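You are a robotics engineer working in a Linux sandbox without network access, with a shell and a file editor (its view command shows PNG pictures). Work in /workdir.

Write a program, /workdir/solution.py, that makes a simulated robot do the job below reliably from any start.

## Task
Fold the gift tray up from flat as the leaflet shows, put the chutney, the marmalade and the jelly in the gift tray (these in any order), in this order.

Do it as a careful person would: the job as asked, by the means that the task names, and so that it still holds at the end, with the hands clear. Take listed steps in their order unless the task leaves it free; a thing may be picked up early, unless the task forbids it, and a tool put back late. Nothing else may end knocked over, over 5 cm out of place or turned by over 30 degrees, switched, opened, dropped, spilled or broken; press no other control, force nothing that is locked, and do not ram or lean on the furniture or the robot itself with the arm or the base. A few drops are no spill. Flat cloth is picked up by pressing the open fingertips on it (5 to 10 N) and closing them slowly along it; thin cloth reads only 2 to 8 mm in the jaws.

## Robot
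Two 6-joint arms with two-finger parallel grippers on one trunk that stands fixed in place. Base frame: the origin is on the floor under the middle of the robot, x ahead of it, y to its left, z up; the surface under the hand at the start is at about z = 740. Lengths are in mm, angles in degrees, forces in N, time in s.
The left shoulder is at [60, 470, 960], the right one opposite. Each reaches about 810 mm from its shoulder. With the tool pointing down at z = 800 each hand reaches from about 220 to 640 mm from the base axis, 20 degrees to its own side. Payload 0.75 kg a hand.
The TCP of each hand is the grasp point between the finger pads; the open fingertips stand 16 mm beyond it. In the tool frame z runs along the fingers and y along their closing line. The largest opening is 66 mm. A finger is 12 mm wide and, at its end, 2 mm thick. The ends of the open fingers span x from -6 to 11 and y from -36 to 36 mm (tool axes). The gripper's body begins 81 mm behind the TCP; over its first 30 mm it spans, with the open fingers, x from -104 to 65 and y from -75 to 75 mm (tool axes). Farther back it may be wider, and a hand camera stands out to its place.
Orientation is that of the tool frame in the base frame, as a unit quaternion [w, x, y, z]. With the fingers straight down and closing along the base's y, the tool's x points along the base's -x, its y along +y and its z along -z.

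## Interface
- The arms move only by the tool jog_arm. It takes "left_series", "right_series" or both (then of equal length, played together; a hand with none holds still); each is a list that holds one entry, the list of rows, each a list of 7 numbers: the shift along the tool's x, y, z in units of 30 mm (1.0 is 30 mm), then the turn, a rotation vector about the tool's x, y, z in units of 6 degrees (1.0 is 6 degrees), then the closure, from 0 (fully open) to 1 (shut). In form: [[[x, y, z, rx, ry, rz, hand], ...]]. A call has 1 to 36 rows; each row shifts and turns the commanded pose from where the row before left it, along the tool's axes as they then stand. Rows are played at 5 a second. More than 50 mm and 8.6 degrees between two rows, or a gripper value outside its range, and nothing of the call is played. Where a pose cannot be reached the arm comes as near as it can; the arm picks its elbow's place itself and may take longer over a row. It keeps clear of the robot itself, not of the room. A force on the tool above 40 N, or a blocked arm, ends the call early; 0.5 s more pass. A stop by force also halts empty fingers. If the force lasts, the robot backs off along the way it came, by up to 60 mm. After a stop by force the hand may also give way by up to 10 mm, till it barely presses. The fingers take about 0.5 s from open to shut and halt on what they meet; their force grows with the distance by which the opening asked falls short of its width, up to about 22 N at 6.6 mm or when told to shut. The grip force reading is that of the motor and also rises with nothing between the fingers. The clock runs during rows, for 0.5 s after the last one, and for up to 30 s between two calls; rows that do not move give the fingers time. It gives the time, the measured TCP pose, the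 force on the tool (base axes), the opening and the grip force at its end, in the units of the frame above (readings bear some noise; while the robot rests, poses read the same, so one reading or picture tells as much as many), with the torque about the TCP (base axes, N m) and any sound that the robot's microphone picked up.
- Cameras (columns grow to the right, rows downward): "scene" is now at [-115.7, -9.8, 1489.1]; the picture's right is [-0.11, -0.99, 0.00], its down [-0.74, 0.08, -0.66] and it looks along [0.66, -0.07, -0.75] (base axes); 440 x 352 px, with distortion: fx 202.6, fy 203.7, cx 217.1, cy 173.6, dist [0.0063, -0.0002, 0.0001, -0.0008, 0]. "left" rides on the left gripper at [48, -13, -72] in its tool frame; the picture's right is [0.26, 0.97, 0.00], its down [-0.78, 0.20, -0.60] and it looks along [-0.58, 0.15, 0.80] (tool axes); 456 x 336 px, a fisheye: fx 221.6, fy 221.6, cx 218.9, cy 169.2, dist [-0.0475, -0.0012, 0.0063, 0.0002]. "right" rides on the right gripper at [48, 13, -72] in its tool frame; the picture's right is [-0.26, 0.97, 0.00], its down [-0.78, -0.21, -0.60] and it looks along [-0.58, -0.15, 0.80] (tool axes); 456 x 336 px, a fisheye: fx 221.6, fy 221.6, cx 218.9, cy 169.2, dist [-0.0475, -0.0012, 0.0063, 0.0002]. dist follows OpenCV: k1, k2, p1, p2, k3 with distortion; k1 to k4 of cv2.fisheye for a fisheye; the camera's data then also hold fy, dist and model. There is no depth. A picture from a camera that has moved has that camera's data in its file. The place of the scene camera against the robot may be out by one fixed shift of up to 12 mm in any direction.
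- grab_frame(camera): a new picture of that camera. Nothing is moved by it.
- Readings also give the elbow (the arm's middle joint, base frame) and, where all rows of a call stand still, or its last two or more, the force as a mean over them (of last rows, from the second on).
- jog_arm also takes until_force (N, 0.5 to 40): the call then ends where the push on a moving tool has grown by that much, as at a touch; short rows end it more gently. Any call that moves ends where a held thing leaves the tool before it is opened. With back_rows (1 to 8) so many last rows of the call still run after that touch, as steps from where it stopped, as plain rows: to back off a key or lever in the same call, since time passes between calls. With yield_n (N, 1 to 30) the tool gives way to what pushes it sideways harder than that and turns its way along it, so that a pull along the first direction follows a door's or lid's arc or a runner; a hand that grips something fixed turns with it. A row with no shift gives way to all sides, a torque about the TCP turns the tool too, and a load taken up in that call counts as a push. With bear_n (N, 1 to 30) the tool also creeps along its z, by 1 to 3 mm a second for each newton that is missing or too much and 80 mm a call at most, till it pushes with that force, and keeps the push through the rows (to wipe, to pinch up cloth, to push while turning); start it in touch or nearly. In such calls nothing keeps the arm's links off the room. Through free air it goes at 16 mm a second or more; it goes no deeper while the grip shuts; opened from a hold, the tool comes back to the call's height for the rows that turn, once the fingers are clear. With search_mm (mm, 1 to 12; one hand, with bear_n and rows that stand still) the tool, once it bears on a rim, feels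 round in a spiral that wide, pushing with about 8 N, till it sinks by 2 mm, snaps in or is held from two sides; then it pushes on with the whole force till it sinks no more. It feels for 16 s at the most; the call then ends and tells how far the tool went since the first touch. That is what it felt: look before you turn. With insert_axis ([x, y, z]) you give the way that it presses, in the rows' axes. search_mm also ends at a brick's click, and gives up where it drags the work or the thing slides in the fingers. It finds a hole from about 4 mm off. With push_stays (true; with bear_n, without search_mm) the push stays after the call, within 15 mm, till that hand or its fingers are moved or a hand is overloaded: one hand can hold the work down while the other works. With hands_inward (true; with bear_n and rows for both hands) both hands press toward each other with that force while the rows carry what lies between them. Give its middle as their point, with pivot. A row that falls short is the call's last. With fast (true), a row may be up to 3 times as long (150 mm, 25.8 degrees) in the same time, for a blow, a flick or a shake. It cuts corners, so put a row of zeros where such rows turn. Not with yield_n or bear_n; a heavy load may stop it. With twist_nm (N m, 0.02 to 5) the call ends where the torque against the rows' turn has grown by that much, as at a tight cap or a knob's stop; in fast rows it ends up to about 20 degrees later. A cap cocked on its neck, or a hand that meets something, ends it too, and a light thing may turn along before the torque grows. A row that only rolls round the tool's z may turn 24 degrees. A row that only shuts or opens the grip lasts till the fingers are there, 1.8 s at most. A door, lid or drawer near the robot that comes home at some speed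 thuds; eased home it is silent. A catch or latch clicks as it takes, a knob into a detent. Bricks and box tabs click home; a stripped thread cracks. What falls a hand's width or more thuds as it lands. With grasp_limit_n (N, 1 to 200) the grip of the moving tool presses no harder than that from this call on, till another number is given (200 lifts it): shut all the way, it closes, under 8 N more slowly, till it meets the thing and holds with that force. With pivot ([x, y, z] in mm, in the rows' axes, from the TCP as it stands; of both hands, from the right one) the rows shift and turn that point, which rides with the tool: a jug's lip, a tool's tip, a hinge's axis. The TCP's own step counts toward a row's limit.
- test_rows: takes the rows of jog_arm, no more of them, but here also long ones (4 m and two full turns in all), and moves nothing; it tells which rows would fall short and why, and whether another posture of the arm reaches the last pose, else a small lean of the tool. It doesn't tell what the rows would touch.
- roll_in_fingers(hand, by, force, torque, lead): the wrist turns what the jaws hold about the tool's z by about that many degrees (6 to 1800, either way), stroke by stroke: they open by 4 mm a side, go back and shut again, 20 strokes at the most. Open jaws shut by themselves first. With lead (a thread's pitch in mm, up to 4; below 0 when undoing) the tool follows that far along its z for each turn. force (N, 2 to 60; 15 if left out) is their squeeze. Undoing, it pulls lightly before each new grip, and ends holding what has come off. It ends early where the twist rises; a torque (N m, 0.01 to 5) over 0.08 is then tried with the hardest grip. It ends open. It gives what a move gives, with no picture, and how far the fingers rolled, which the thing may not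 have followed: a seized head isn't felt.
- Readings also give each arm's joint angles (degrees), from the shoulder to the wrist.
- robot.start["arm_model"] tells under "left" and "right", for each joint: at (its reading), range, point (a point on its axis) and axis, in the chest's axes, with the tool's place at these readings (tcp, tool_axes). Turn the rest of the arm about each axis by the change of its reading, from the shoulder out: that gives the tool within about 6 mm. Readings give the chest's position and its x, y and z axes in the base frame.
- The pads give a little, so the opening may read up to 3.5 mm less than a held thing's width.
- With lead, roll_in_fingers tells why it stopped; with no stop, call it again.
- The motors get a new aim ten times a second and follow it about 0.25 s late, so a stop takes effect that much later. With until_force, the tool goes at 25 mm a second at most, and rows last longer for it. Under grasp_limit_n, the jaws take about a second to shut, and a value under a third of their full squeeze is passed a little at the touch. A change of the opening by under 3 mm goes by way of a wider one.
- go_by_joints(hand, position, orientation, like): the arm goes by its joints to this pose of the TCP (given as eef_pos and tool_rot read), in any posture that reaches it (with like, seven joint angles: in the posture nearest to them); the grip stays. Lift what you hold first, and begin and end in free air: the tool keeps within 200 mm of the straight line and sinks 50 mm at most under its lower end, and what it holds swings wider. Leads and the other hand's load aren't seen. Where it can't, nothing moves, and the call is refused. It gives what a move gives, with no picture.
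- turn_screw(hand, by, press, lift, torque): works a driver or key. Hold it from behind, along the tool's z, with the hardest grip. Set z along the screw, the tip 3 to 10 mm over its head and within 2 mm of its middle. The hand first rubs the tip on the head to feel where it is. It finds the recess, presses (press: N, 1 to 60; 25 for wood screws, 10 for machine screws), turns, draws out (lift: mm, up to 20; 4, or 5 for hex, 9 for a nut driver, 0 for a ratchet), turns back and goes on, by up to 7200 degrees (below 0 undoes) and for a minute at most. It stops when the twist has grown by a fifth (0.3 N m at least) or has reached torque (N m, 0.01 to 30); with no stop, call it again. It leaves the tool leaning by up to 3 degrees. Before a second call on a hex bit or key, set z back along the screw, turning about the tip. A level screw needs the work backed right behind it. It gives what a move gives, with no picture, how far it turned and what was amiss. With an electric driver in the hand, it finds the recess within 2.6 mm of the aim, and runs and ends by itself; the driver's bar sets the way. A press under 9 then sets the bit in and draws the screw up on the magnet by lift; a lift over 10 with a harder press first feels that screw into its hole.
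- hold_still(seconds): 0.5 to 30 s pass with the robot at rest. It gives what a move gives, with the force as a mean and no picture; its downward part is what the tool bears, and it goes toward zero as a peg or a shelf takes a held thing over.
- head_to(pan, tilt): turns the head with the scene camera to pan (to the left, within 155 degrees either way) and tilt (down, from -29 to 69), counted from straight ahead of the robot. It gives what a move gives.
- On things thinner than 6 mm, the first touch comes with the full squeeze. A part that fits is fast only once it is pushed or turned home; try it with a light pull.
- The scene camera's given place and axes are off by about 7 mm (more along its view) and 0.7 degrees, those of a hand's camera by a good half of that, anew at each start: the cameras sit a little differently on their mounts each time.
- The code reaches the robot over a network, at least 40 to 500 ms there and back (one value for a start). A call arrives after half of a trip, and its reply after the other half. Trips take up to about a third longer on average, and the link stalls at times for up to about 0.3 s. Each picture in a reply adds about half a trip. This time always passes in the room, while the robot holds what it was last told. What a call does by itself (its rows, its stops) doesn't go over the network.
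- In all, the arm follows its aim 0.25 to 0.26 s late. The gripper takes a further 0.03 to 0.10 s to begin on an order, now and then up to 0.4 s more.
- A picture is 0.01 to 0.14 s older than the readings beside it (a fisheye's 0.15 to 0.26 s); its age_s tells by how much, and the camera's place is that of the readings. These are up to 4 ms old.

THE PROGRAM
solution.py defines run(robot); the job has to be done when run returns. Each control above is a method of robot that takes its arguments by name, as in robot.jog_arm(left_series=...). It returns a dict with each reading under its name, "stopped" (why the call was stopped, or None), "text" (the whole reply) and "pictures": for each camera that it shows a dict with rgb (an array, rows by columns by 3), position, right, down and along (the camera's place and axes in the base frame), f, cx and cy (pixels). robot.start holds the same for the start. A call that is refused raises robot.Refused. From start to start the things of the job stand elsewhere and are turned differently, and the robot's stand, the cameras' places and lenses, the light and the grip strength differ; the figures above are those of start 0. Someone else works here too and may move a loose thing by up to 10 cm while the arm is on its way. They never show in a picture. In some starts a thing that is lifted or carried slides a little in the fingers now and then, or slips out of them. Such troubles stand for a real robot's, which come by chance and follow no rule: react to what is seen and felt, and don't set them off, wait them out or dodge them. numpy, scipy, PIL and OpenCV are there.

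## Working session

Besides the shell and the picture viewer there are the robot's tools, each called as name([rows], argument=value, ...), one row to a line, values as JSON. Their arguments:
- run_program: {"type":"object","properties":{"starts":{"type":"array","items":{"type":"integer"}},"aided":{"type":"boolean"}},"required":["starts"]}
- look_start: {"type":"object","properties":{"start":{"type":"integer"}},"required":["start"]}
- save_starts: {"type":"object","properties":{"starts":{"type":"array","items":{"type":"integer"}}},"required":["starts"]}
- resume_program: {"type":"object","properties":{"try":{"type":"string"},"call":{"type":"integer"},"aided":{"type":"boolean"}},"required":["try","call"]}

Start 0 reads:
clock: 0.0
left_eef_pos: [352.1, 21.2, 969.1]
left_tool_rot: [-0.007, 0.002, 1.0, 0.01]
left_force: [-0.2, -0.3, 0.3]
left_ft_torque: [-0.04, 0.02, -0.01]
left_width: 66.0
left_finger_force: 0.0
left_joint angles: [56.9, 40.9, 0.0, 45.1, 0.1, 95.5, 56.7]
left_elbow: [192.1, 268.0, 1148.0]
right_eef_pos: [349.3, -293.9, 1034.6]
right_tool_rot: [-0.008, -0.001, 1.0, -0.005]
right_force: [0.5, 0.0, -0.2]
right_ft_torque: [0.02, -0.06, -0.02]
right_width: 66.0
right_finger_force: 0.1
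right_joint angles: [31.3, -3.0, 0.0, 98.5, 0.0, 85.7, 31.2]
right_elbow: [97.1, -446.9, 1262.8]
chest position: [0.1, 0.1, 960.0]
chest axes: [[1.0, 0.0004, 0.0], [-0.0004, 1.0, 0.0], [0.0, 0.0, 1.0]]
head pan, tilt: [-6.1, 48.5]
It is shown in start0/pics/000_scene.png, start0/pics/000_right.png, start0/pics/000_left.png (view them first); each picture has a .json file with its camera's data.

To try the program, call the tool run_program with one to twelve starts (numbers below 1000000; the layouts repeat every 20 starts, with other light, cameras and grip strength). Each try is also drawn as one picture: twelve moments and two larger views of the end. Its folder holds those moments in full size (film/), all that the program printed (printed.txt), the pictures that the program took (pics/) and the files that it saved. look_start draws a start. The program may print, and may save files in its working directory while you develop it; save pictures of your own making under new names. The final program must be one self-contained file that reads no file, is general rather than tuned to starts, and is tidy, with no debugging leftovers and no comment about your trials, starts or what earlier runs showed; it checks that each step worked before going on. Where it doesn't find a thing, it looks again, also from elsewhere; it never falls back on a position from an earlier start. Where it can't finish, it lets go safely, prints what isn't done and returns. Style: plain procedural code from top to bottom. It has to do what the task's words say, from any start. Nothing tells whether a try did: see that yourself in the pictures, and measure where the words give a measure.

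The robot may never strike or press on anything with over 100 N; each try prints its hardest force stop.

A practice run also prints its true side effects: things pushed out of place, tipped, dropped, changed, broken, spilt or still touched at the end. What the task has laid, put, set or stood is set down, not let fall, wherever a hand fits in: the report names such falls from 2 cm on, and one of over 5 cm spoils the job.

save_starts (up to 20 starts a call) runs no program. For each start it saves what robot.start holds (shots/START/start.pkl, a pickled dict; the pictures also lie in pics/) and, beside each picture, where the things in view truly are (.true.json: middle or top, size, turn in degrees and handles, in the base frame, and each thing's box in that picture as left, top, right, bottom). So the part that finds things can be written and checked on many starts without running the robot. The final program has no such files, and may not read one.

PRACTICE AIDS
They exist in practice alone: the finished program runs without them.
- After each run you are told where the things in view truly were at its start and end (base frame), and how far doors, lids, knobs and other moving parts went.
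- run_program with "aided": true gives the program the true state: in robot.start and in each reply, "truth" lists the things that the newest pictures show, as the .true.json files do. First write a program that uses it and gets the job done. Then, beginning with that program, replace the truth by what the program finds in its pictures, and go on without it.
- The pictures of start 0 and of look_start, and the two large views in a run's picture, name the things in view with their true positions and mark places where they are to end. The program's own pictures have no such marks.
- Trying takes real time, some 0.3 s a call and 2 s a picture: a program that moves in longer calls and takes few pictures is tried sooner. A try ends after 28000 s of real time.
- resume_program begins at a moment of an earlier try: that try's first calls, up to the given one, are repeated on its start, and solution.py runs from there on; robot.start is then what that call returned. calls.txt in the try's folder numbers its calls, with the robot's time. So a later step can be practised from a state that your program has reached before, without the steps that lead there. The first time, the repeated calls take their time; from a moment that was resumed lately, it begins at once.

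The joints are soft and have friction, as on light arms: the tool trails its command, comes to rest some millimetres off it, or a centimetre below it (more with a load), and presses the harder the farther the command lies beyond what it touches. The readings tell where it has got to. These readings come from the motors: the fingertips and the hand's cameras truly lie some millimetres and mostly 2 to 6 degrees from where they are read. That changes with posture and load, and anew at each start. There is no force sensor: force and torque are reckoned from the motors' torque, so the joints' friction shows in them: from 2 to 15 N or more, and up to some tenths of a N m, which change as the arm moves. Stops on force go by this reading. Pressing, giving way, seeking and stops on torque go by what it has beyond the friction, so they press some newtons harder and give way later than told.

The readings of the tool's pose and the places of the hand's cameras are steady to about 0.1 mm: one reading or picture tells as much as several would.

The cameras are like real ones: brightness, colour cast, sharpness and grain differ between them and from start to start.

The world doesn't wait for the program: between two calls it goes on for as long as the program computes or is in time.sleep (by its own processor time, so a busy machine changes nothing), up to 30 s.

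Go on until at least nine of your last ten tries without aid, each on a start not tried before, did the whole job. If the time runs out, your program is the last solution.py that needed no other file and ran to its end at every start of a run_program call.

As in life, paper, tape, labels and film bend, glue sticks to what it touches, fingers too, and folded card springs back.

View /workdir/start0/pics/000_scene.png

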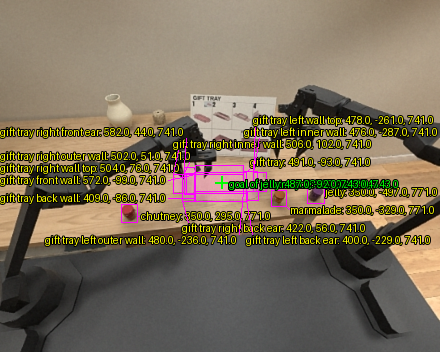

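View /workdir/start0/pics/000_right.png

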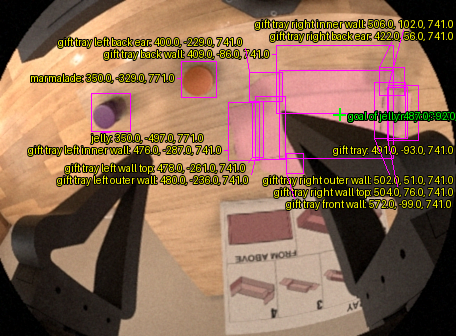

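View /workdir/start0/pics/000_left.png

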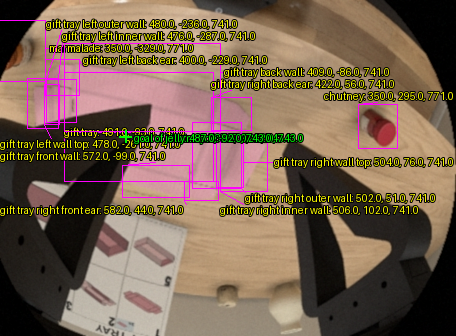

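```bash
cd /workdir; ls -laR . | head -50; for f in start0/pics/*.json; do echo $f; cat $f; echo; done; nproc; free -g; python3 -c "import cv2, numpy, scipy; print(cv2.__version__, numpy.__version__, scipy.__version__)"; pip list 2>/dev/null
```

```text
.:
total 16
drwxr-xr-x  4 agent agent 4096 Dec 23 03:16 .
drwxr-xr-x 22 root  root  4096 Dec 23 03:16 ..
drwxr-xr-x  2 agent agent 4096 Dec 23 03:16 pics
drwxr-xr-x  3 agent agent 4096 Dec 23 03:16 start0

./pics:
total 8
drwxr-xr-x 2 agent agent 4096 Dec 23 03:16 .
drwxr-xr-x 4 agent agent 4096 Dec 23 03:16 ..

./start0:
total 12
drwxr-xr-x 3 agent agent 4096 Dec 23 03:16 .
drwxr-xr-x 4 agent agent 4096 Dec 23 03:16 ..
drwxr-xr-x 2 agent agent 4096 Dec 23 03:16 pics

./start0/pics:
total 732
drwxr-xr-x 2 agent agent   4096 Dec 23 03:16 .
drwxr-xr-x 3 agent agent   4096 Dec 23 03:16 ..
-rw-r--r-- 1 agent agent    270 Jan  1  1970 000_left.json
-rw-r--r-- 1 agent agent 236251 Jan  1  1970 000_left.png
-rw-r--r-- 1 agent agent    276 Jan  1  1970 000_right.json
-rw-r--r-- 1 agent agent 254644 Jan  1  1970 000_right.png
-rw-r--r-- 1 agent agent    276 Jan  1  1970 000_scene.json
-rw-r--r-- 1 agent agent 230286 Jan  1  1970 000_scene.png
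start0/pics/000_left.json
{"position": [304.7, 7.3, 1042.3], "right": [-0.2508, 0.9678, 0.0237], "down": [0.7851, 0.1889, 0.5898], "along": [0.5664, 0.1665, -0.8071], "f": 221.6, "cx": 218.9, "cy": 169.2, "fy": 221.6, "dist": [-0.0475, -0.0012, 0.0063, 0.0002], "model": "fisheye", "age_s": 0.24}
start0/pics/000_right.json
{"position": [302.3, -280.3, 1107.7], "right": [0.2554, 0.9668, -0.0141], "down": [0.7852, -0.1989, 0.5865], "along": [0.5641, -0.1609, -0.8098], "f": 221.6, "cx": 218.9, "cy": 169.2, "fy": 221.6, "dist": [-0.0475, -0.0012, 0.0063, 0.0002], "model": "fisheye", "age_s": 0.208}
start0/pics/000_scene.json
{"position": [-115.7, -9.8, 1489.1], "right": [-0.1051, -0.9945, 0.0], "down": [-0.7444, 0.0787, -0.6631], "along": [0.6594, -0.0697, -0.7485], "f": 202.6, "cx": 217.1, "cy": 173.6, "fy": 203.7, "dist": [0.0063, -0.0002, 0.0001, -0.0008, 0], "model": "radial", "age_s": 0.028}
2
               total        used        free      shared  buff/cache   available
Mem:               3           0           3           0           0           3
Swap:              0           0           0
4.12.0 2.3.5 1.16.1
```

save_starts(starts=[0,1,2,3,4,5,6,7,8,9,10,11,12,13,14,15,16,17,18,19])

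```text
shots/0: start.pkl, pics/000_scene.true.json, pics/000_right.true.json, pics/000_left.true.json
shots/1: start.pkl, pics/000_scene.true.json, pics/000_right.true.json, pics/000_left.true.json
shots/2: start.pkl, pics/000_scene.true.json, pics/000_right.true.json, pics/000_left.true.json
shots/3: start.pkl, pics/000_scene.true.json, pics/000_right.true.json, pics/000_left.true.json
shots/4: start.pkl, pics/000_scene.true.json, pics/000_right.true.json, pics/000_left.true.json
shots/5: start.pkl, pics/000_scene.true.json, pics/000_right.true.json, pics/000_left.true.json
shots/6: start.pkl, pics/000_scene.true.json, pics/000_right.true.json, pics/000_left.true.json
shots/7: start.pkl, pics/000_scene.true.json, pics/000_right.true.json, pics/000_left.true.json
shots/8: start.pkl, pics/000_scene.true.json, pics/000_right.true.json, pics/000_left.true.json
shots/9: start.pkl, pics/000_scene.true.json, pics/000_right.true.json, pics/000_left.true.json
shots/10: start.pkl, pics/000_scene.true.json, pics/000_right.true.json, pics/000_left.true.json
shots/11: start.pkl, pics/000_scene.true.json, pics/000_right.true.json, pics/000_left.true.json
shots/12: start.pkl, pics/000_scene.true.json, pics/000_right.true.json, pics/000_left.true.json
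shots/13: start.pkl, pics/000_scene.true.json, pics/000_right.true.json, pics/000_left.true.json
shots/14: start.pkl, pics/000_scene.true.json, pics/000_right.true.json, pics/000_left.true.json
shots/15: start.pkl, pics/000_scene.true.json, pics/000_right.true.json, pics/000_left.true.json
shots/16: start.pkl, pics/000_scene.true.json, pics/000_right.true.json, pics/000_left.true.json
shots/17: start.pkl, pics/000_scene.true.json, pics/000_right.true.json, pics/000_left.true.json
shots/18: start.pkl, pics/000_scene.true.json, pics/000_right.true.json, pics/000_left.true.json
shots/19: start.pkl, pics/000_scene.true.json, pics/000_right.true.json, pics/000_left.true.json
```

```bash
cd /workdir; ls -R shots/0; cat shots/0/pics/000_scene.true.json; echo; python3 -c "
import pickle
s=pickle.load(open('shots/0/start.pkl','rb'))
for k,v in s.items():
    if k=='pictures':
        for c,p in v.items(): print(c,{a:(b if a!='rgb' else b.shape) for a,b in p.items()})
    else: print(k,':',v)
"
```

```text
shots/0:
pics
start.pkl

shots/0/pics:
000_left.json
000_left.png
000_left.true.json
000_right.json
000_right.png
000_right.true.json
000_scene.json
000_scene.png
000_scene.true.json
{"time_s": 0.0, "things": [{"name": "gift tray", "centre": [491.0, -93.0, 741.0], "size": [241.0, 118.0, 3.0], "yaw": 85.0, "tilt": 0, "foot_top_z": [740.0, 743.0], "box": [194, 172, 246, 193]}, {"name": "chutney", "centre": [350.0, 295.0, 771.0], "size": [47.0, 47.0, 62.0], "yaw": 95.0, "tilt": 0, "foot_top_z": [740.0, 802.0], "box": [121, 204, 137, 222]}, {"name": "gift tray inside", "top": [487.0, -92.0, 743.0], "size": [197.0, 91.0], "yaw": 85.0}, {"name": "marmalade", "centre": [350.0, -329.0, 771.0], "size": [47.0, 47.0, 62.0], "yaw": 153.0, "tilt": 0, "foot_top_z": [740.0, 802.0], "box": [271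, 190, 286, 206]}, {"name": "jelly", "centre": [350.0, -497.0, 771.0], "size": [47.0, 47.0, 62.0], "yaw": 42.0, "tilt": 0, "foot_top_z": [740.0, 802.0], "box": [307, 186, 324, 203]}, {"name": "gift tray right back ear", "centre": [422.0, 56.0, 741.0], "handles": [[428.0, 77.0, 741.0]], "moves": "turns", "axis": [1.0, -0.08, 0.0], "pivot": [418.0, 31.0, 741.0], "now": -0.0, "shut_open": [90.0, 0.0], "box": [182, 193, 195, 201]}, {"name": "gift tray back wall", "centre": [409.0, -86.0, 741.0], "moves": "turns", "axis": [0.08, 1.0, 0.0], "pivot": [432.0, -88.0, 741.0], "now": -0.0, "shut_open": [90.0, 0.0], "box": [194, 191, 247, 201]}, {"name": "gift tray right outer wall", "centre": [502.0, 51.0, 741.0], "moves": "turns", "axis": [1.0, -0.08, 0.0], "pivot": [500.0, 28.0, 741.0], "now": 0.0, "shut_open": [90.0, 0.0], "box": [184, 173, 195, 194]}, {"name": "gift tray right wall top", "centre": [504.0, 76.0, 741.0], "moves": "turns", "axis": [1.0, -0.08, 0.0], "pivot": [504.0, 73.0, 741.0], "now": -0.0, "shut_open": [90.0, 0.0], "box": [182, 174, 186, 193]}, {"name": "gift tray right inner wall", "centre": [506.0, 102.0, 741.0], "handles": [[507.0, 116.0, 741.0]], "moves": "turns", "axis": [1.0, -0.08, 0.0], "pivot": [505.0, 80.0, 741.0], "now": -0.0, "shut_open": [90.0, 0.0], "box": [173, 174, 184, 193]}, {"name": "gift tray left back ear", "centre": [400.0, -229.0, 741.0], "handles": [[402.0, -250.0, 741.0]], "moves": "turns", "axis": [-1.0, 0.08, 0.0], "pivot": [400.0, -203.0, 741.0], "now": 0.0, "shut_open": [90.0, 0.0], "box": [246, 191, 258, 200]}, {"name": "gift tray left inner wall", "centre": [476.0, -287.0, 741.0], "handles": [[474.0, -301.0, 741.0]], "moves": "turns", "axis": [-1.0, 0.08, 0.0], "pivot": [477.0, -265.0, 741.0], "now": -0.0, "shut_open": [90.0, 0.0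], "box": [253, 172, 266, 191]}, {"name": "gift tray left wall top", "centre": [478.0, -261.0, 741.0], "moves": "turns", "axis": [-1.0, 0.08, 0.0], "pivot": [478.0, -258.0, 741.0], "now": -0.0, "shut_open": [90.0, 0.0], "box": [253, 172, 257, 191]}, {"name": "gift tray right front ear", "centre": [582.0, 44.0, 741.0], "handles": [[580.0, 65.0, 741.0]], "moves": "turns", "axis": [1.0, -0.08, 0.0], "pivot": [582.0, 18.0, 741.0], "now": 0.0, "shut_open": [90.0, 0.0], "box": [184, 167, 195, 174]}, {"name": "gift tray left outer wall", "centre": [480.0, -236.0, 741.0], "moves": "turns", "axis": [-1.0, 0.08, 0.0], "pivot": [481.0, -213.0, 741.0], "now": 0.0, "shut_open": [90.0, 0.0], "box": [243, 171, 257, 191]}, {"name": "gift tray front wall", "centre": [572.0, -99.0, 741.0], "moves": "turns", "axis": [-0.08, -1.0, 0.0], "pivot": [550.0, -97.0, 741.0], "now": -0.0, "shut_open": [90.0, 0.0], "box": [195, 165, 243, 174]}]}
stopped : None
text : clock: 0.0
left_eef_pos: [352.1, 21.2, 969.1]
left_tool_rot: [-0.007, 0.002, 1.0, 0.01]
left_force: [-0.2, -0.3, 0.3]
left_ft_torque: [-0.04, 0.02, -0.01]
left_width: 66.0
left_finger_force: 0.0
left_joint angles: [56.9, 40.9, 0.0, 45.1, 0.1, 95.5, 56.7]
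left_elbow: [192.1, 268.0, 1148.0]
right_eef_pos: [349.3, -293.9, 1034.6]
right_tool_rot: [-0.008, -0.001, 1.0, -0.005]
right_force: [0.5, 0.0, -0.2]
right_ft_torque: [0.02, -0.06, -0.02]
right_width: 66.0
right_finger_force: 0.1
right_joint angles: [31.3, -3.0, 0.0, 98.5, 0.0, 85.7, 31.2]
right_elbow: [97.1, -446.9, 1262.8]
chest position: [0.1, 0.1, 960.0]
chest axes: [[1.0, 0.0004, 0.0], [-0.0004, 1.0, 0.0], [0.0, 0.0, 1.0]]
head pan, tilt: [-6.1, 48.5]
clock : 0.0
left_eef_pos : [352.1, 21.2, 969.1]
left_tool_rot : [-0.007, 0.002, 1.0, 0.01]
left_force : [-0.2, -0.3, 0.3]
left_ft_torque : [-0.04, 0.02, -0.01]
left_width : 66.0
left_finger_force : 0.0
left_joint angles : [56.9, 40.9, 0.0, 45.1, 0.1, 95.5, 56.7]
left_elbow : [192.1, 268.0, 1148.0]
right_eef_pos : [349.3, -293.9, 1034.6]
right_tool_rot : [-0.008, -0.001, 1.0, -0.005]
right_force : [0.5, 0.0, -0.2]
right_ft_torque : [0.02, -0.06, -0.02]
right_width : 66.0
right_finger_force : 0.1
right_joint angles : [31.3, -3.0, 0.0, 98.5, 0.0, 85.7, 31.2]
right_elbow : [97.1, -446.9, 1262.8]
chest position : [0.1, 0.1, 960.0]
chest axes : [[1.0, 0.0004, 0.0], [-0.0004, 1.0, 0.0], [0.0, 0.0, 1.0]]
head pan, tilt : [-6.1, 48.5]
scene {'position': array([-115.7,   -9.8, 1489.1]), 'right': array([-0.1051, -0.9945,  0.    ]), 'down': array([-0.7444,  0.0787, -0.6631]), 'along': array([ 0.6594, -0.0697, -0.7485]), 'f': 202.6, 'cx': 217.1, 'cy': 173.6, 'fy': 203.7, 'dist': array([ 0.0063, -0.0002,  0.0001, -0.0008,  0.    ]), 'model': 'radial', 'age_s': 0.028, 'rgb': (352, 440, 3)}
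right {'position': array([ 302.3, -280.3, 1107.7]), 'right': array([ 0.2554,  0.9668, -0.0141]), 'down': array([ 0.7852, -0.1989,  0.5865]), 'along': array([ 0.5641, -0.1609, -0.8098]), 'f': 221.6, 'cx': 218.9, 'cy': 169.2, 'fy': 221.6, 'dist': array([-0.0475, -0.0012,  0.0063,  0.0002]), 'model': 'fisheye', 'age_s': 0.208, 'rgb': (336, 456, 3)}
left {'position': array([ 304.7,    7.3, 1042.3]), 'right': array([-0.2508,  0.9678,  0.0237]), 'down': array([0.7851, 0.1889, 0.5898]), 'along': array([ 0.5664,  0.1665, -0.8071]), 'f': 221.6, 'cx': 218.9, 'cy': 169.2, 'fy': 221.6, 'dist': array([-0.0475, -0.0012,  0.0063,  0.0002]), 'model': 'fisheye', 'age_s': 0.24, 'rgb': (336, 456, 3)}
arm_model : {'left': {'at': [56.94, 40.89, 0.0, 45.1, 0.05, 95.52, 56.65], 'range': [[-175.0, 175.0], [-104.0, 70.0], [0.0, 0.0], [2.0, 178.0], [-175.0, 175.0], [-105.0, 126.0], [-175.0, 175.0]], 'point': [[60.0, 470.0, -48.1], [60.0, 470.0, 0.0], [60.0, 470.0, 0.0], [191.7, 267.7, 187.8], [300.5, 100.5, 201.8], [355.0, 16.9, 208.8], [353.4, 19.1, 104.1]], 'axis': [[0.0, 0.0, -1.0], [0.8381, 0.5455, 0.0], [0.0, 0.0, 0.0], [0.8381, 0.5455, 0.0], [-0.5442, 0.836, -0.0699], [0.8381, 0.5455, -0.0009], [0.0151, -0.0216, 0.9997]], 'slides': [False, False, False, False, False, False, False], 'tcp': [352.0, 21.2, 9.1], 'tool_axes': [[-0.9999, 0.0041, 0.0144], [0.0044, 0.9998, 0.0215], [-0.0143, 0.0216, -0.9997]]}, 'right': {'at': [31.3, -3.03, 0.0, 98.49, 0.03, 85.67, 31.15], 'range': [[-175.0, 175.0], [-104.0, 70.0], [0.0, 0.0], [2.0, 178.0], [-175.0, 175.0], [-105.0, 126.0], [-175.0, 175.0]], 'point': [[60.0, -470.0, -48.0], [60.0, -470.0, 0.0], [60.0, -470.0, 0.0], [97.2, -447.4, 302.7], [267.4, -343.9, 283.7], [352.4, -292.2, 274.2], [350.7, -293.2, 169.5]], 'axis': [[0.0, 0.0, 1.0], [-0.5195, 0.8545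, 0.0], [0.0, 0.0, 0.0], [-0.5195, 0.8545, 0.0], [0.8506, 0.5171, -0.095], [-0.5195, 0.8545, 0.0005], [-0.0169, -0.0098, -0.9998]], 'slides': [False, False, False, False, False, False, False], 'tcp': [349.1, -294.2, 74.5], 'tool_axes': [[-0.9999, -0.0017, 0.0161], [-0.0018, 1.0, -0.0097], [-0.0161, -0.0098, -0.9998]]}}
```

```bash
cd /workdir; mkdir -p v; python3 -c "
import pickle,cv2,numpy as np
s=pickle.load(open('shots/0/start.pkl','rb'))
for c,p in s['pictures'].items():
    im=cv2.resize(p['rgb'][:,:,::-1],None,fx=3,fy=3,interpolation=cv2.INTER_CUBIC)
    cv2.imwrite(f'v/s0_{c}.png',im)
"
```

```text
(no output)
```

```bash
cd /workdir; ls v; python3 -c "
import pickle,cv2,numpy as np
s=pickle.load(open('shots/0/start.pkl','rb'))
print(s.keys())
"
```

```text
s0_left.png
s0_right.png
s0_scene.png
dict_keys(['stopped', 'text', 'clock', 'left_eef_pos', 'left_tool_rot', 'left_force', 'left_ft_torque', 'left_width', 'left_finger_force', 'left_joint angles', 'left_elbow', 'right_eef_pos', 'right_tool_rot', 'right_force', 'right_ft_torque', 'right_width', 'right_finger_force', 'right_joint angles', 'right_elbow', 'chest position', 'chest axes', 'head pan, tilt', 'pictures', 'arm_model'])
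```

View /workdir/v/s0_scene.png

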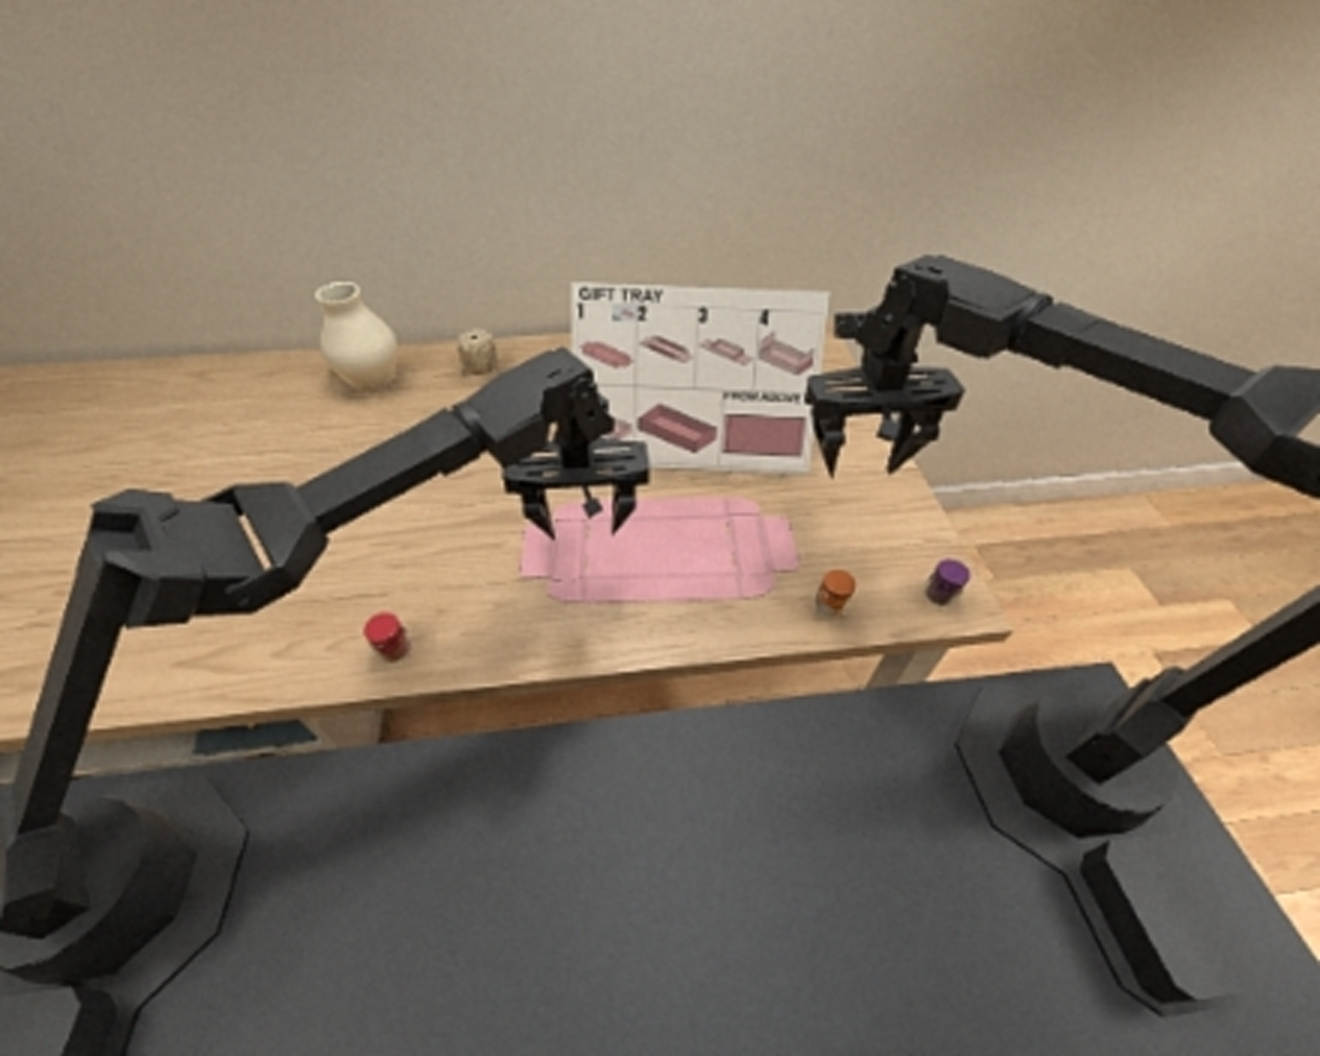

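View /workdir/v/s0_left.png

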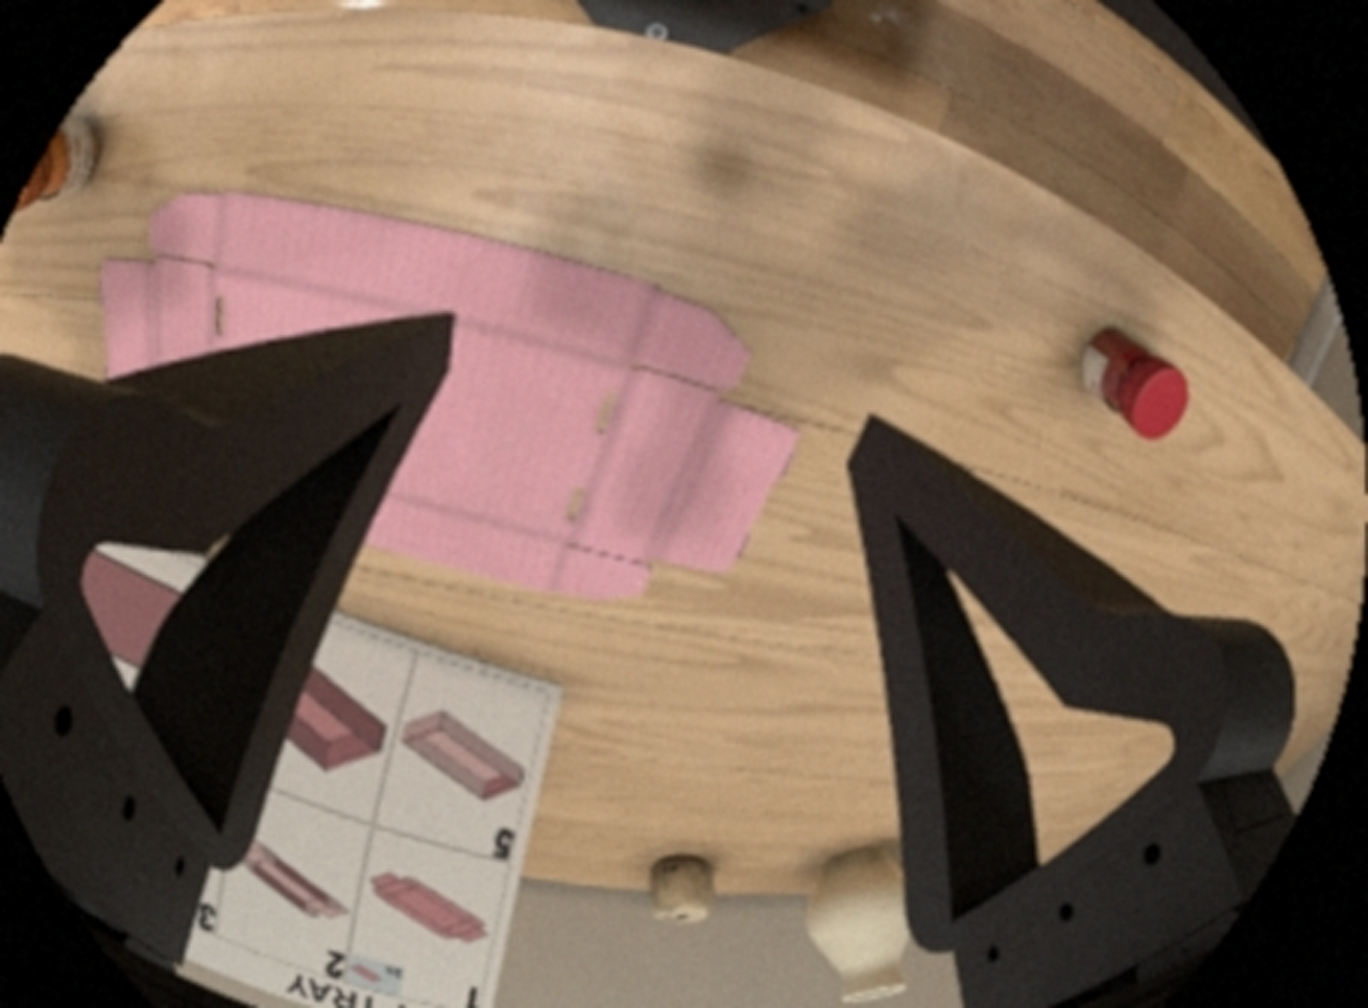

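View /workdir/v/s0_right.png

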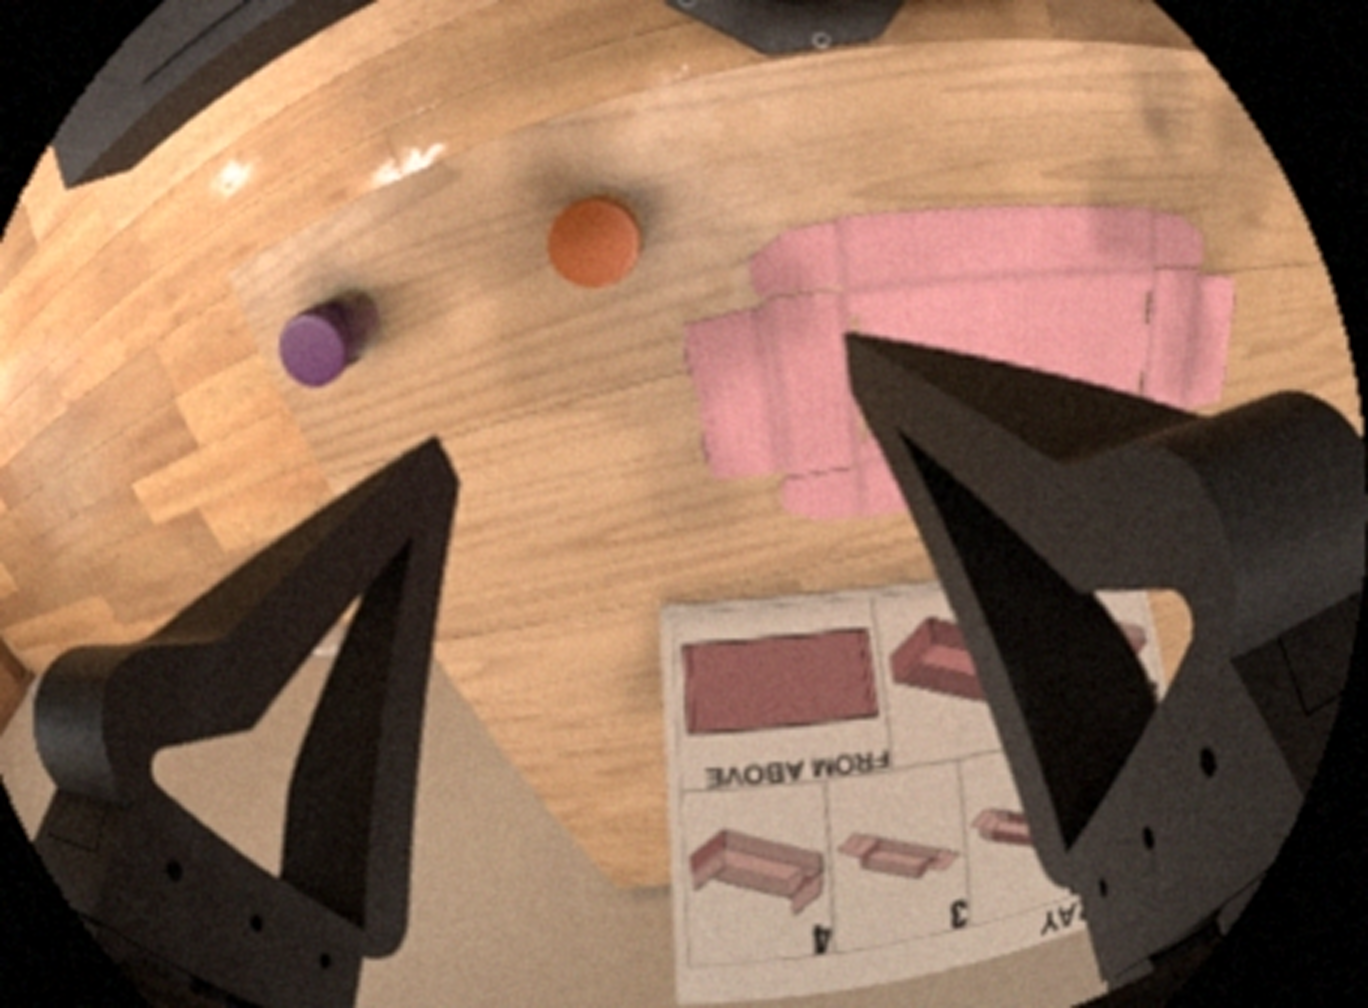

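```bash
cd /workdir; python3 -c "
import pickle,cv2,numpy as np,json
ims=[]
for i in range(20):
    s=pickle.load(open(f'shots/{i}/start.pkl','rb'))
    im=s['pictures']['scene']['rgb'][:,:,::-1].copy()
    print(i,im.shape, s['pictures']['left']['rgb'].shape, s['pictures']['scene']['position'], s['pictures']['scene']['f'], s['pictures']['left']['f'], s['head pan, tilt'], s['left_eef_pos'], s['right_eef_pos'], s['chest position'])
    cv2.putText(im,str(i),(5,20),0,0.7,(0,0,255),2)
    ims.append(cv2.resize(im,(440,352))[40:280])
cv2.imwrite('v/all.png',np.vstack([np.hstack(ims[r*4:r*4+4]) for r in range(5)]))
for i in range(20):
    T={}
    for c in ['left','right','scene']:
        for t in json.load(open(f'shots/{i}/pics/000_{c}.true.json'))['things']: T[t['name']]=t
    g=T['gift tray']
    print(i,g['centre'],g['size'],g['yaw'],T['gift tray inside']['size'],[(n,T[n]['centre'],T[n]['size']) for n in T if not n.startswith('gift')])
"
```

```text
0 (352, 440, 3) (336, 456, 3) [-115.7   -9.8 1489.1] 202.6 221.6 [-6.1, 48.5] [352.1, 21.2, 969.1] [349.3, -293.9, 1034.6] [0.1, 0.1, 960.0]
1 (352, 440, 3) (336, 456, 3) [-109.2  -17.5 1501.2] 171.2 221.6 [-10.2, 41.2] [346.6, 61.0, 973.0] [463.4, -329.0, 1005.1] [0.1, -0.1, 960.1]
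2 (352, 440, 3) (336, 456, 3) [-111.2   12.1 1496.3] 233.7 221.6 [7.2, 44.1] [376.7, 257.5, 972.7] [272.6, -94.4, 1061.2] [-0.0, -0.2, 959.9]
3 (352, 440, 3) (336, 456, 3) [-112.9   -3.1 1492.4] 201.1 221.6 [-1.9, 46.4] [348.4, 54.9, 1027.3] [435.1, -259.0, 977.7] [0.1, -0.2, 960.0]
4 (352, 440, 3) (336, 456, 3) [-1.3100e+02 -3.0000e-01  1.4714e+03] 221.8 221.6 [-0.2, 60.6] [279.8, 74.4, 1059.0] [431.0, -320.7, 997.6] [-0.1, -0.0, 960.1]
5 (352, 440, 3) (336, 456, 3) [-1.1550e+02 -3.0000e-01  1.4888e+03] 210.0 221.6 [-0.2, 48.7] [260.8, 128.0, 1072.7] [281.8, -61.0, 1070.7] [0.1, 0.0, 960.1]
6 (352, 440, 3) (336, 456, 3) [-114.     9.5 1491.6] 172.8 221.6 [5.8, 47.0] [326.1, 137.0, 988.8] [327.7, -131.5, 997.1] [-0.1, 0.0, 960.0]
7 (352, 440, 3) (336, 456, 3) [-108.9   -9.3 1499.7] 183.7 221.6 [-5.4, 42.1] [341.2, 92.3, 1038.8] [451.3, -367.5, 973.7] [0.0, 0.2, 960.0]
8 (352, 440, 3) (336, 456, 3) [-121.1   18.5 1484. ] 167.6 221.6 [12.2, 51.7] [279.4, 75.7, 1061.4] [400.9, -237.5, 1032.1] [-0.0, 0.1, 959.9]
9 (352, 440, 3) (336, 456, 3) [-114.8  -27.9 1495.9] 202.5 221.6 [-16.9, 44.3] [287.0, -18.3, 947.9] [320.4, -429.4, 1047.8] [-0.2, 0.0, 960.0]
10 (352, 440, 3) (336, 456, 3) [-129.2   -8.9 1473.6] 226.3 221.6 [-6.5, 58.9] [271.3, 102.4, 1071.5] [264.6, -117.0, 1068.2] [0.0, 0.2, 960.2]
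11 (352, 440, 3) (336, 456, 3) [-115.8  -10.9 1489.3] 216.3 221.6 [-6.8, 48.3] [337.7, 103.2, 970.1] [387.6, -298.7, 1062.2] [0.0, -0.1, 960.0]
12 (352, 440, 3) (336, 456, 3) [-123.4   15.3 1480.6] 227.4 221.6 [10.3, 54.0] [382.0, 228.0, 1008.4] [325.4, -137.7, 1054.0] [-0.1, -0.0, 959.9]
13 (352, 440, 3) (336, 456, 3) [-128.9    2.9 1473.4] 187.4 221.6 [2.1, 59.0] [283.1, 57.7, 1055.6] [413.4, -290.9, 1020.4] [0.0, -0.0, 960.0]
14 (352, 440, 3) (336, 456, 3) [-121.6  -19.7 1483.8] 221.6 221.6 [-13.0, 51.9] [287.7, 32.8, 1049.1] [322.8, -351.8, 986.1] [-0.1, 0.1, 960.2]
15 (352, 440, 3) (336, 456, 3) [-117.1  -17.9 1489.1] 175.9 221.6 [-11.3, 48.5] [285.2, 49.3, 1049.4] [371.4, -304.0, 1013.5] [0.0, 0.2, 960.0]
16 (352, 440, 3) (336, 456, 3) [-108.8    7.6 1499.8] 201.4 221.6 [4.5, 42.0] [275.5, 90.0, 1077.2] [333.3, -252.6, 1066.2] [-0.0, -0.1, 959.8]
17 (352, 440, 3) (336, 456, 3) [-128.8  -11.9 1474.3] 222.5 221.6 [-8.6, 58.4] [352.1, -5.4, 982.6] [306.7, -428.1, 976.4] [-0.1, 0.1, 960.1]
18 (352, 440, 3) (336, 456, 3) [-130.6  -15.1 1473.2] 194.0 221.6 [-11.2, 59.2] [337.0, 107.6, 1047.6] [354.3, -222.2, 1069.3] [-0.2, 0.0, 960.1]
19 (352, 440, 3) (336, 456, 3) [-112.5   -5.2 1493.3] 186.0 221.6 [-3.1, 45.9] [334.7, 112.5, 985.5] [355.2, -221.0, 1061.3] [0.1, 0.2, 959.9]
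0 [491.0, -93.0, 741.0] [241.0, 118.0, 3.0] 85.0 [197.0, 91.0] [('chutney', [350.0, 295.0, 771.0], [47.0, 47.0, 62.0]), ('marmalade', [350.0, -329.0, 771.0], [47.0, 47.0, 62.0]), ('jelly', [350.0, -497.0, 771.0], [47.0, 47.0, 62.0])]
1 [450.0, -56.0, 741.0] [241.0, 118.0, 3.0] -52.0 [197.0, 91.0] [('chutney', [508.0, 376.0, 771.0], [47.0, 47.0, 62.0]), ('marmalade', [412.0, -390.0, 771.0], [47.0, 47.0, 62.0]), ('jelly', [584.0, -380.0, 771.0], [47.0, 47.0, 62.0])]
2 [406.0, 103.0, 741.0] [241.0, 118.0, 3.0] -109.0 [197.0, 91.0] [('chutney', [321.0, 324.0, 771.0], [47.0, 47.0, 62.0]), ('marmalade', [570.0, 15.0, 771.0], [47.0, 47.0, 62.0]), ('jelly', [348.0, -236.0, 771.0], [47.0, 47.0, 62.0])]
3 [407.0, -40.0, 741.0] [241.0, 118.0, 3.0] 117.0 [197.0, 91.0] [('chutney', [294.0, 260.0, 771.0], [47.0, 47.0, 62.0]), ('marmalade', [399.0, -308.0, 771.0], [47.0, 47.0, 62.0]), ('jelly', [621.0, -388.0, 771.0], [47.0, 47.0, 62.0])]
4 [472.0, -29.0, 741.0] [241.0, 118.0, 3.0] 74.0 [197.0, 91.0] [('chutney', [328.0, 214.0, 771.0], [47.0, 47.0, 62.0]), ('marmalade', [350.0, -242.0, 771.0], [47.0, 47.0, 62.0]), ('jelly', [558.0, -338.0, 771.0], [47.0, 47.0, 62.0])]
5 [503.0, 22.0, 741.0] [241.0, 118.0, 3.0] -79.0 [197.0, 91.0] [('chutney', [574.0, 400.0, 771.0], [47.0, 47.0, 62.0]), ('marmalade', [320.0, 33.0, 771.0], [47.0, 47.0, 62.0]), ('jelly', [353.0, -216.0, 771.0], [47.0, 47.0, 62.0])]
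6 [388.0, 51.0, 741.0] [241.0, 118.0, 3.0] 126.0 [197.0, 91.0] [('chutney', [293.0, 298.0, 771.0], [47.0, 47.0, 62.0]), ('marmalade', [549.0, -215.0, 771.0], [47.0, 47.0, 62.0]), ('jelly', [401.0, -390.0, 771.0], [47.0, 47.0, 62.0])]
7 [373.0, -82.0, 741.0] [241.0, 118.0, 3.0] -87.0 [197.0, 91.0] [('chutney', [445.0, 258.0, 771.0], [47.0, 47.0, 62.0]), ('marmalade', [546.0, -201.0, 771.0], [47.0, 47.0, 62.0]), ('jelly', [421.0, -435.0, 771.0], [47.0, 47.0, 62.0])]
8 [487.0, -44.0, 741.0] [241.0, 118.0, 3.0] 97.0 [197.0, 91.0] [('chutney', [372.0, 349.0, 771.0], [47.0, 47.0, 62.0]), ('marmalade', [537.0, -311.0, 771.0], [47.0, 47.0, 62.0]), ('jelly', [322.0, -186.0, 771.0], [47.0, 47.0, 62.0])]
9 [414.0, -152.0, 741.0] [241.0, 118.0, 3.0] -87.0 [197.0, 91.0] [('chutney', [370.0, 199.0, 771.0], [47.0, 47.0, 62.0]), ('marmalade', [429.0, -459.0, 771.0], [47.0, 47.0, 62.0]), ('jelly', [551.0, -465.0, 771.0], [47.0, 47.0, 62.0])]
10 [427.0, -18.0, 741.0] [241.0, 118.0, 3.0] -121.0 [197.0, 91.0] [('chutney', [395.0, 347.0, 771.0], [47.0, 47.0, 62.0]), ('marmalade', [583.0, -239.0, 771.0], [47.0, 47.0, 62.0]), ('jelly', [357.0, -342.0, 771.0], [47.0, 47.0, 62.0])]
11 [455.0, 53.0, 741.0] [241.0, 118.0, 3.0] -81.0 [197.0, 91.0] [('chutney', [309.0, 114.0, 771.0], [47.0, 47.0, 62.0]), ('marmalade', [392.0, -318.0, 771.0], [47.0, 47.0, 62.0]), ('jelly', [393.0, -455.0, 771.0], [47.0, 47.0, 62.0])]
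12 [406.0, 22.0, 741.0] [241.0, 118.0, 3.0] 86.0 [197.0, 91.0] [('chutney', [444.0, 457.0, 771.0], [47.0, 47.0, 62.0]), ('marmalade', [474.0, -204.0, 771.0], [47.0, 47.0, 62.0]), ('jelly', [297.0, -174.0, 771.0], [47.0, 47.0, 62.0])]
13 [512.0, -23.0, 741.0] [241.0, 118.0, 3.0] -95.0 [197.0, 91.0] [('chutney', [324.0, 114.0, 771.0], [47.0, 47.0, 62.0]), ('marmalade', [544.0, -394.0, 771.0], [47.0, 47.0, 62.0]), ('jelly', [394.0, -358.0, 771.0], [47.0, 47.0, 62.0])]
14 [491.0, -179.0, 741.0] [241.0, 118.0, 3.0] -80.0 [197.0, 91.0] [('chutney', [434.0, 73.0, 771.0], [47.0, 47.0, 62.0]), ('marmalade', [345.0, -353.0, 771.0], [47.0, 47.0, 62.0]), ('jelly', [288.0, -150.0, 771.0], [47.0, 47.0, 62.0])]
15 [392.0, -14.0, 741.0] [241.0, 118.0, 3.0] -107.0 [197.0, 91.0] [('chutney', [304.0, 237.0, 771.0], [47.0, 47.0, 62.0]), ('marmalade', [354.0, -274.0, 771.0], [47.0, 47.0, 62.0]), ('jelly', [582.0, -399.0, 771.0], [47.0, 47.0, 62.0])]
16 [479.0, -100.0, 741.0] [241.0, 118.0, 3.0] -90.0 [197.0, 91.0] [('chutney', [476.0, 433.0, 771.0], [47.0, 47.0, 62.0]), ('marmalade', [663.0, -235.0, 771.0], [47.0, 47.0, 62.0]), ('jelly', [519.0, -344.0, 771.0], [47.0, 47.0, 62.0])]
17 [400.0, -179.0, 741.0] [241.0, 118.0, 3.0] -81.0 [197.0, 91.0] [('chutney', [277.0, 164.0, 771.0], [47.0, 47.0, 62.0]), ('marmalade', [341.0, -452.0, 771.0], [47.0, 47.0, 62.0]), ('jelly', [499.0, -424.0, 771.0], [47.0, 47.0, 62.0])]
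18 [411.0, -17.0, 741.0] [241.0, 118.0, 3.0] 106.0 [197.0, 91.0] [('chutney', [375.0, 279.0, 771.0], [47.0, 47.0, 62.0]), ('marmalade', [282.0, -239.0, 771.0], [47.0, 47.0, 62.0]), ('jelly', [401.0, -389.0, 771.0], [47.0, 47.0, 62.0])]
19 [422.0, 58.0, 741.0] [241.0, 118.0, 3.0] -107.0 [197.0, 91.0] [('chutney', [592.0, 334.0, 771.0], [47.0, 47.0, 62.0]), ('marmalade', [359.0, -388.0, 771.0], [47.0, 47.0, 62.0]), ('jelly', [522.0, -304.0, 771.0], [47.0, 47.0, 62.0])]
```

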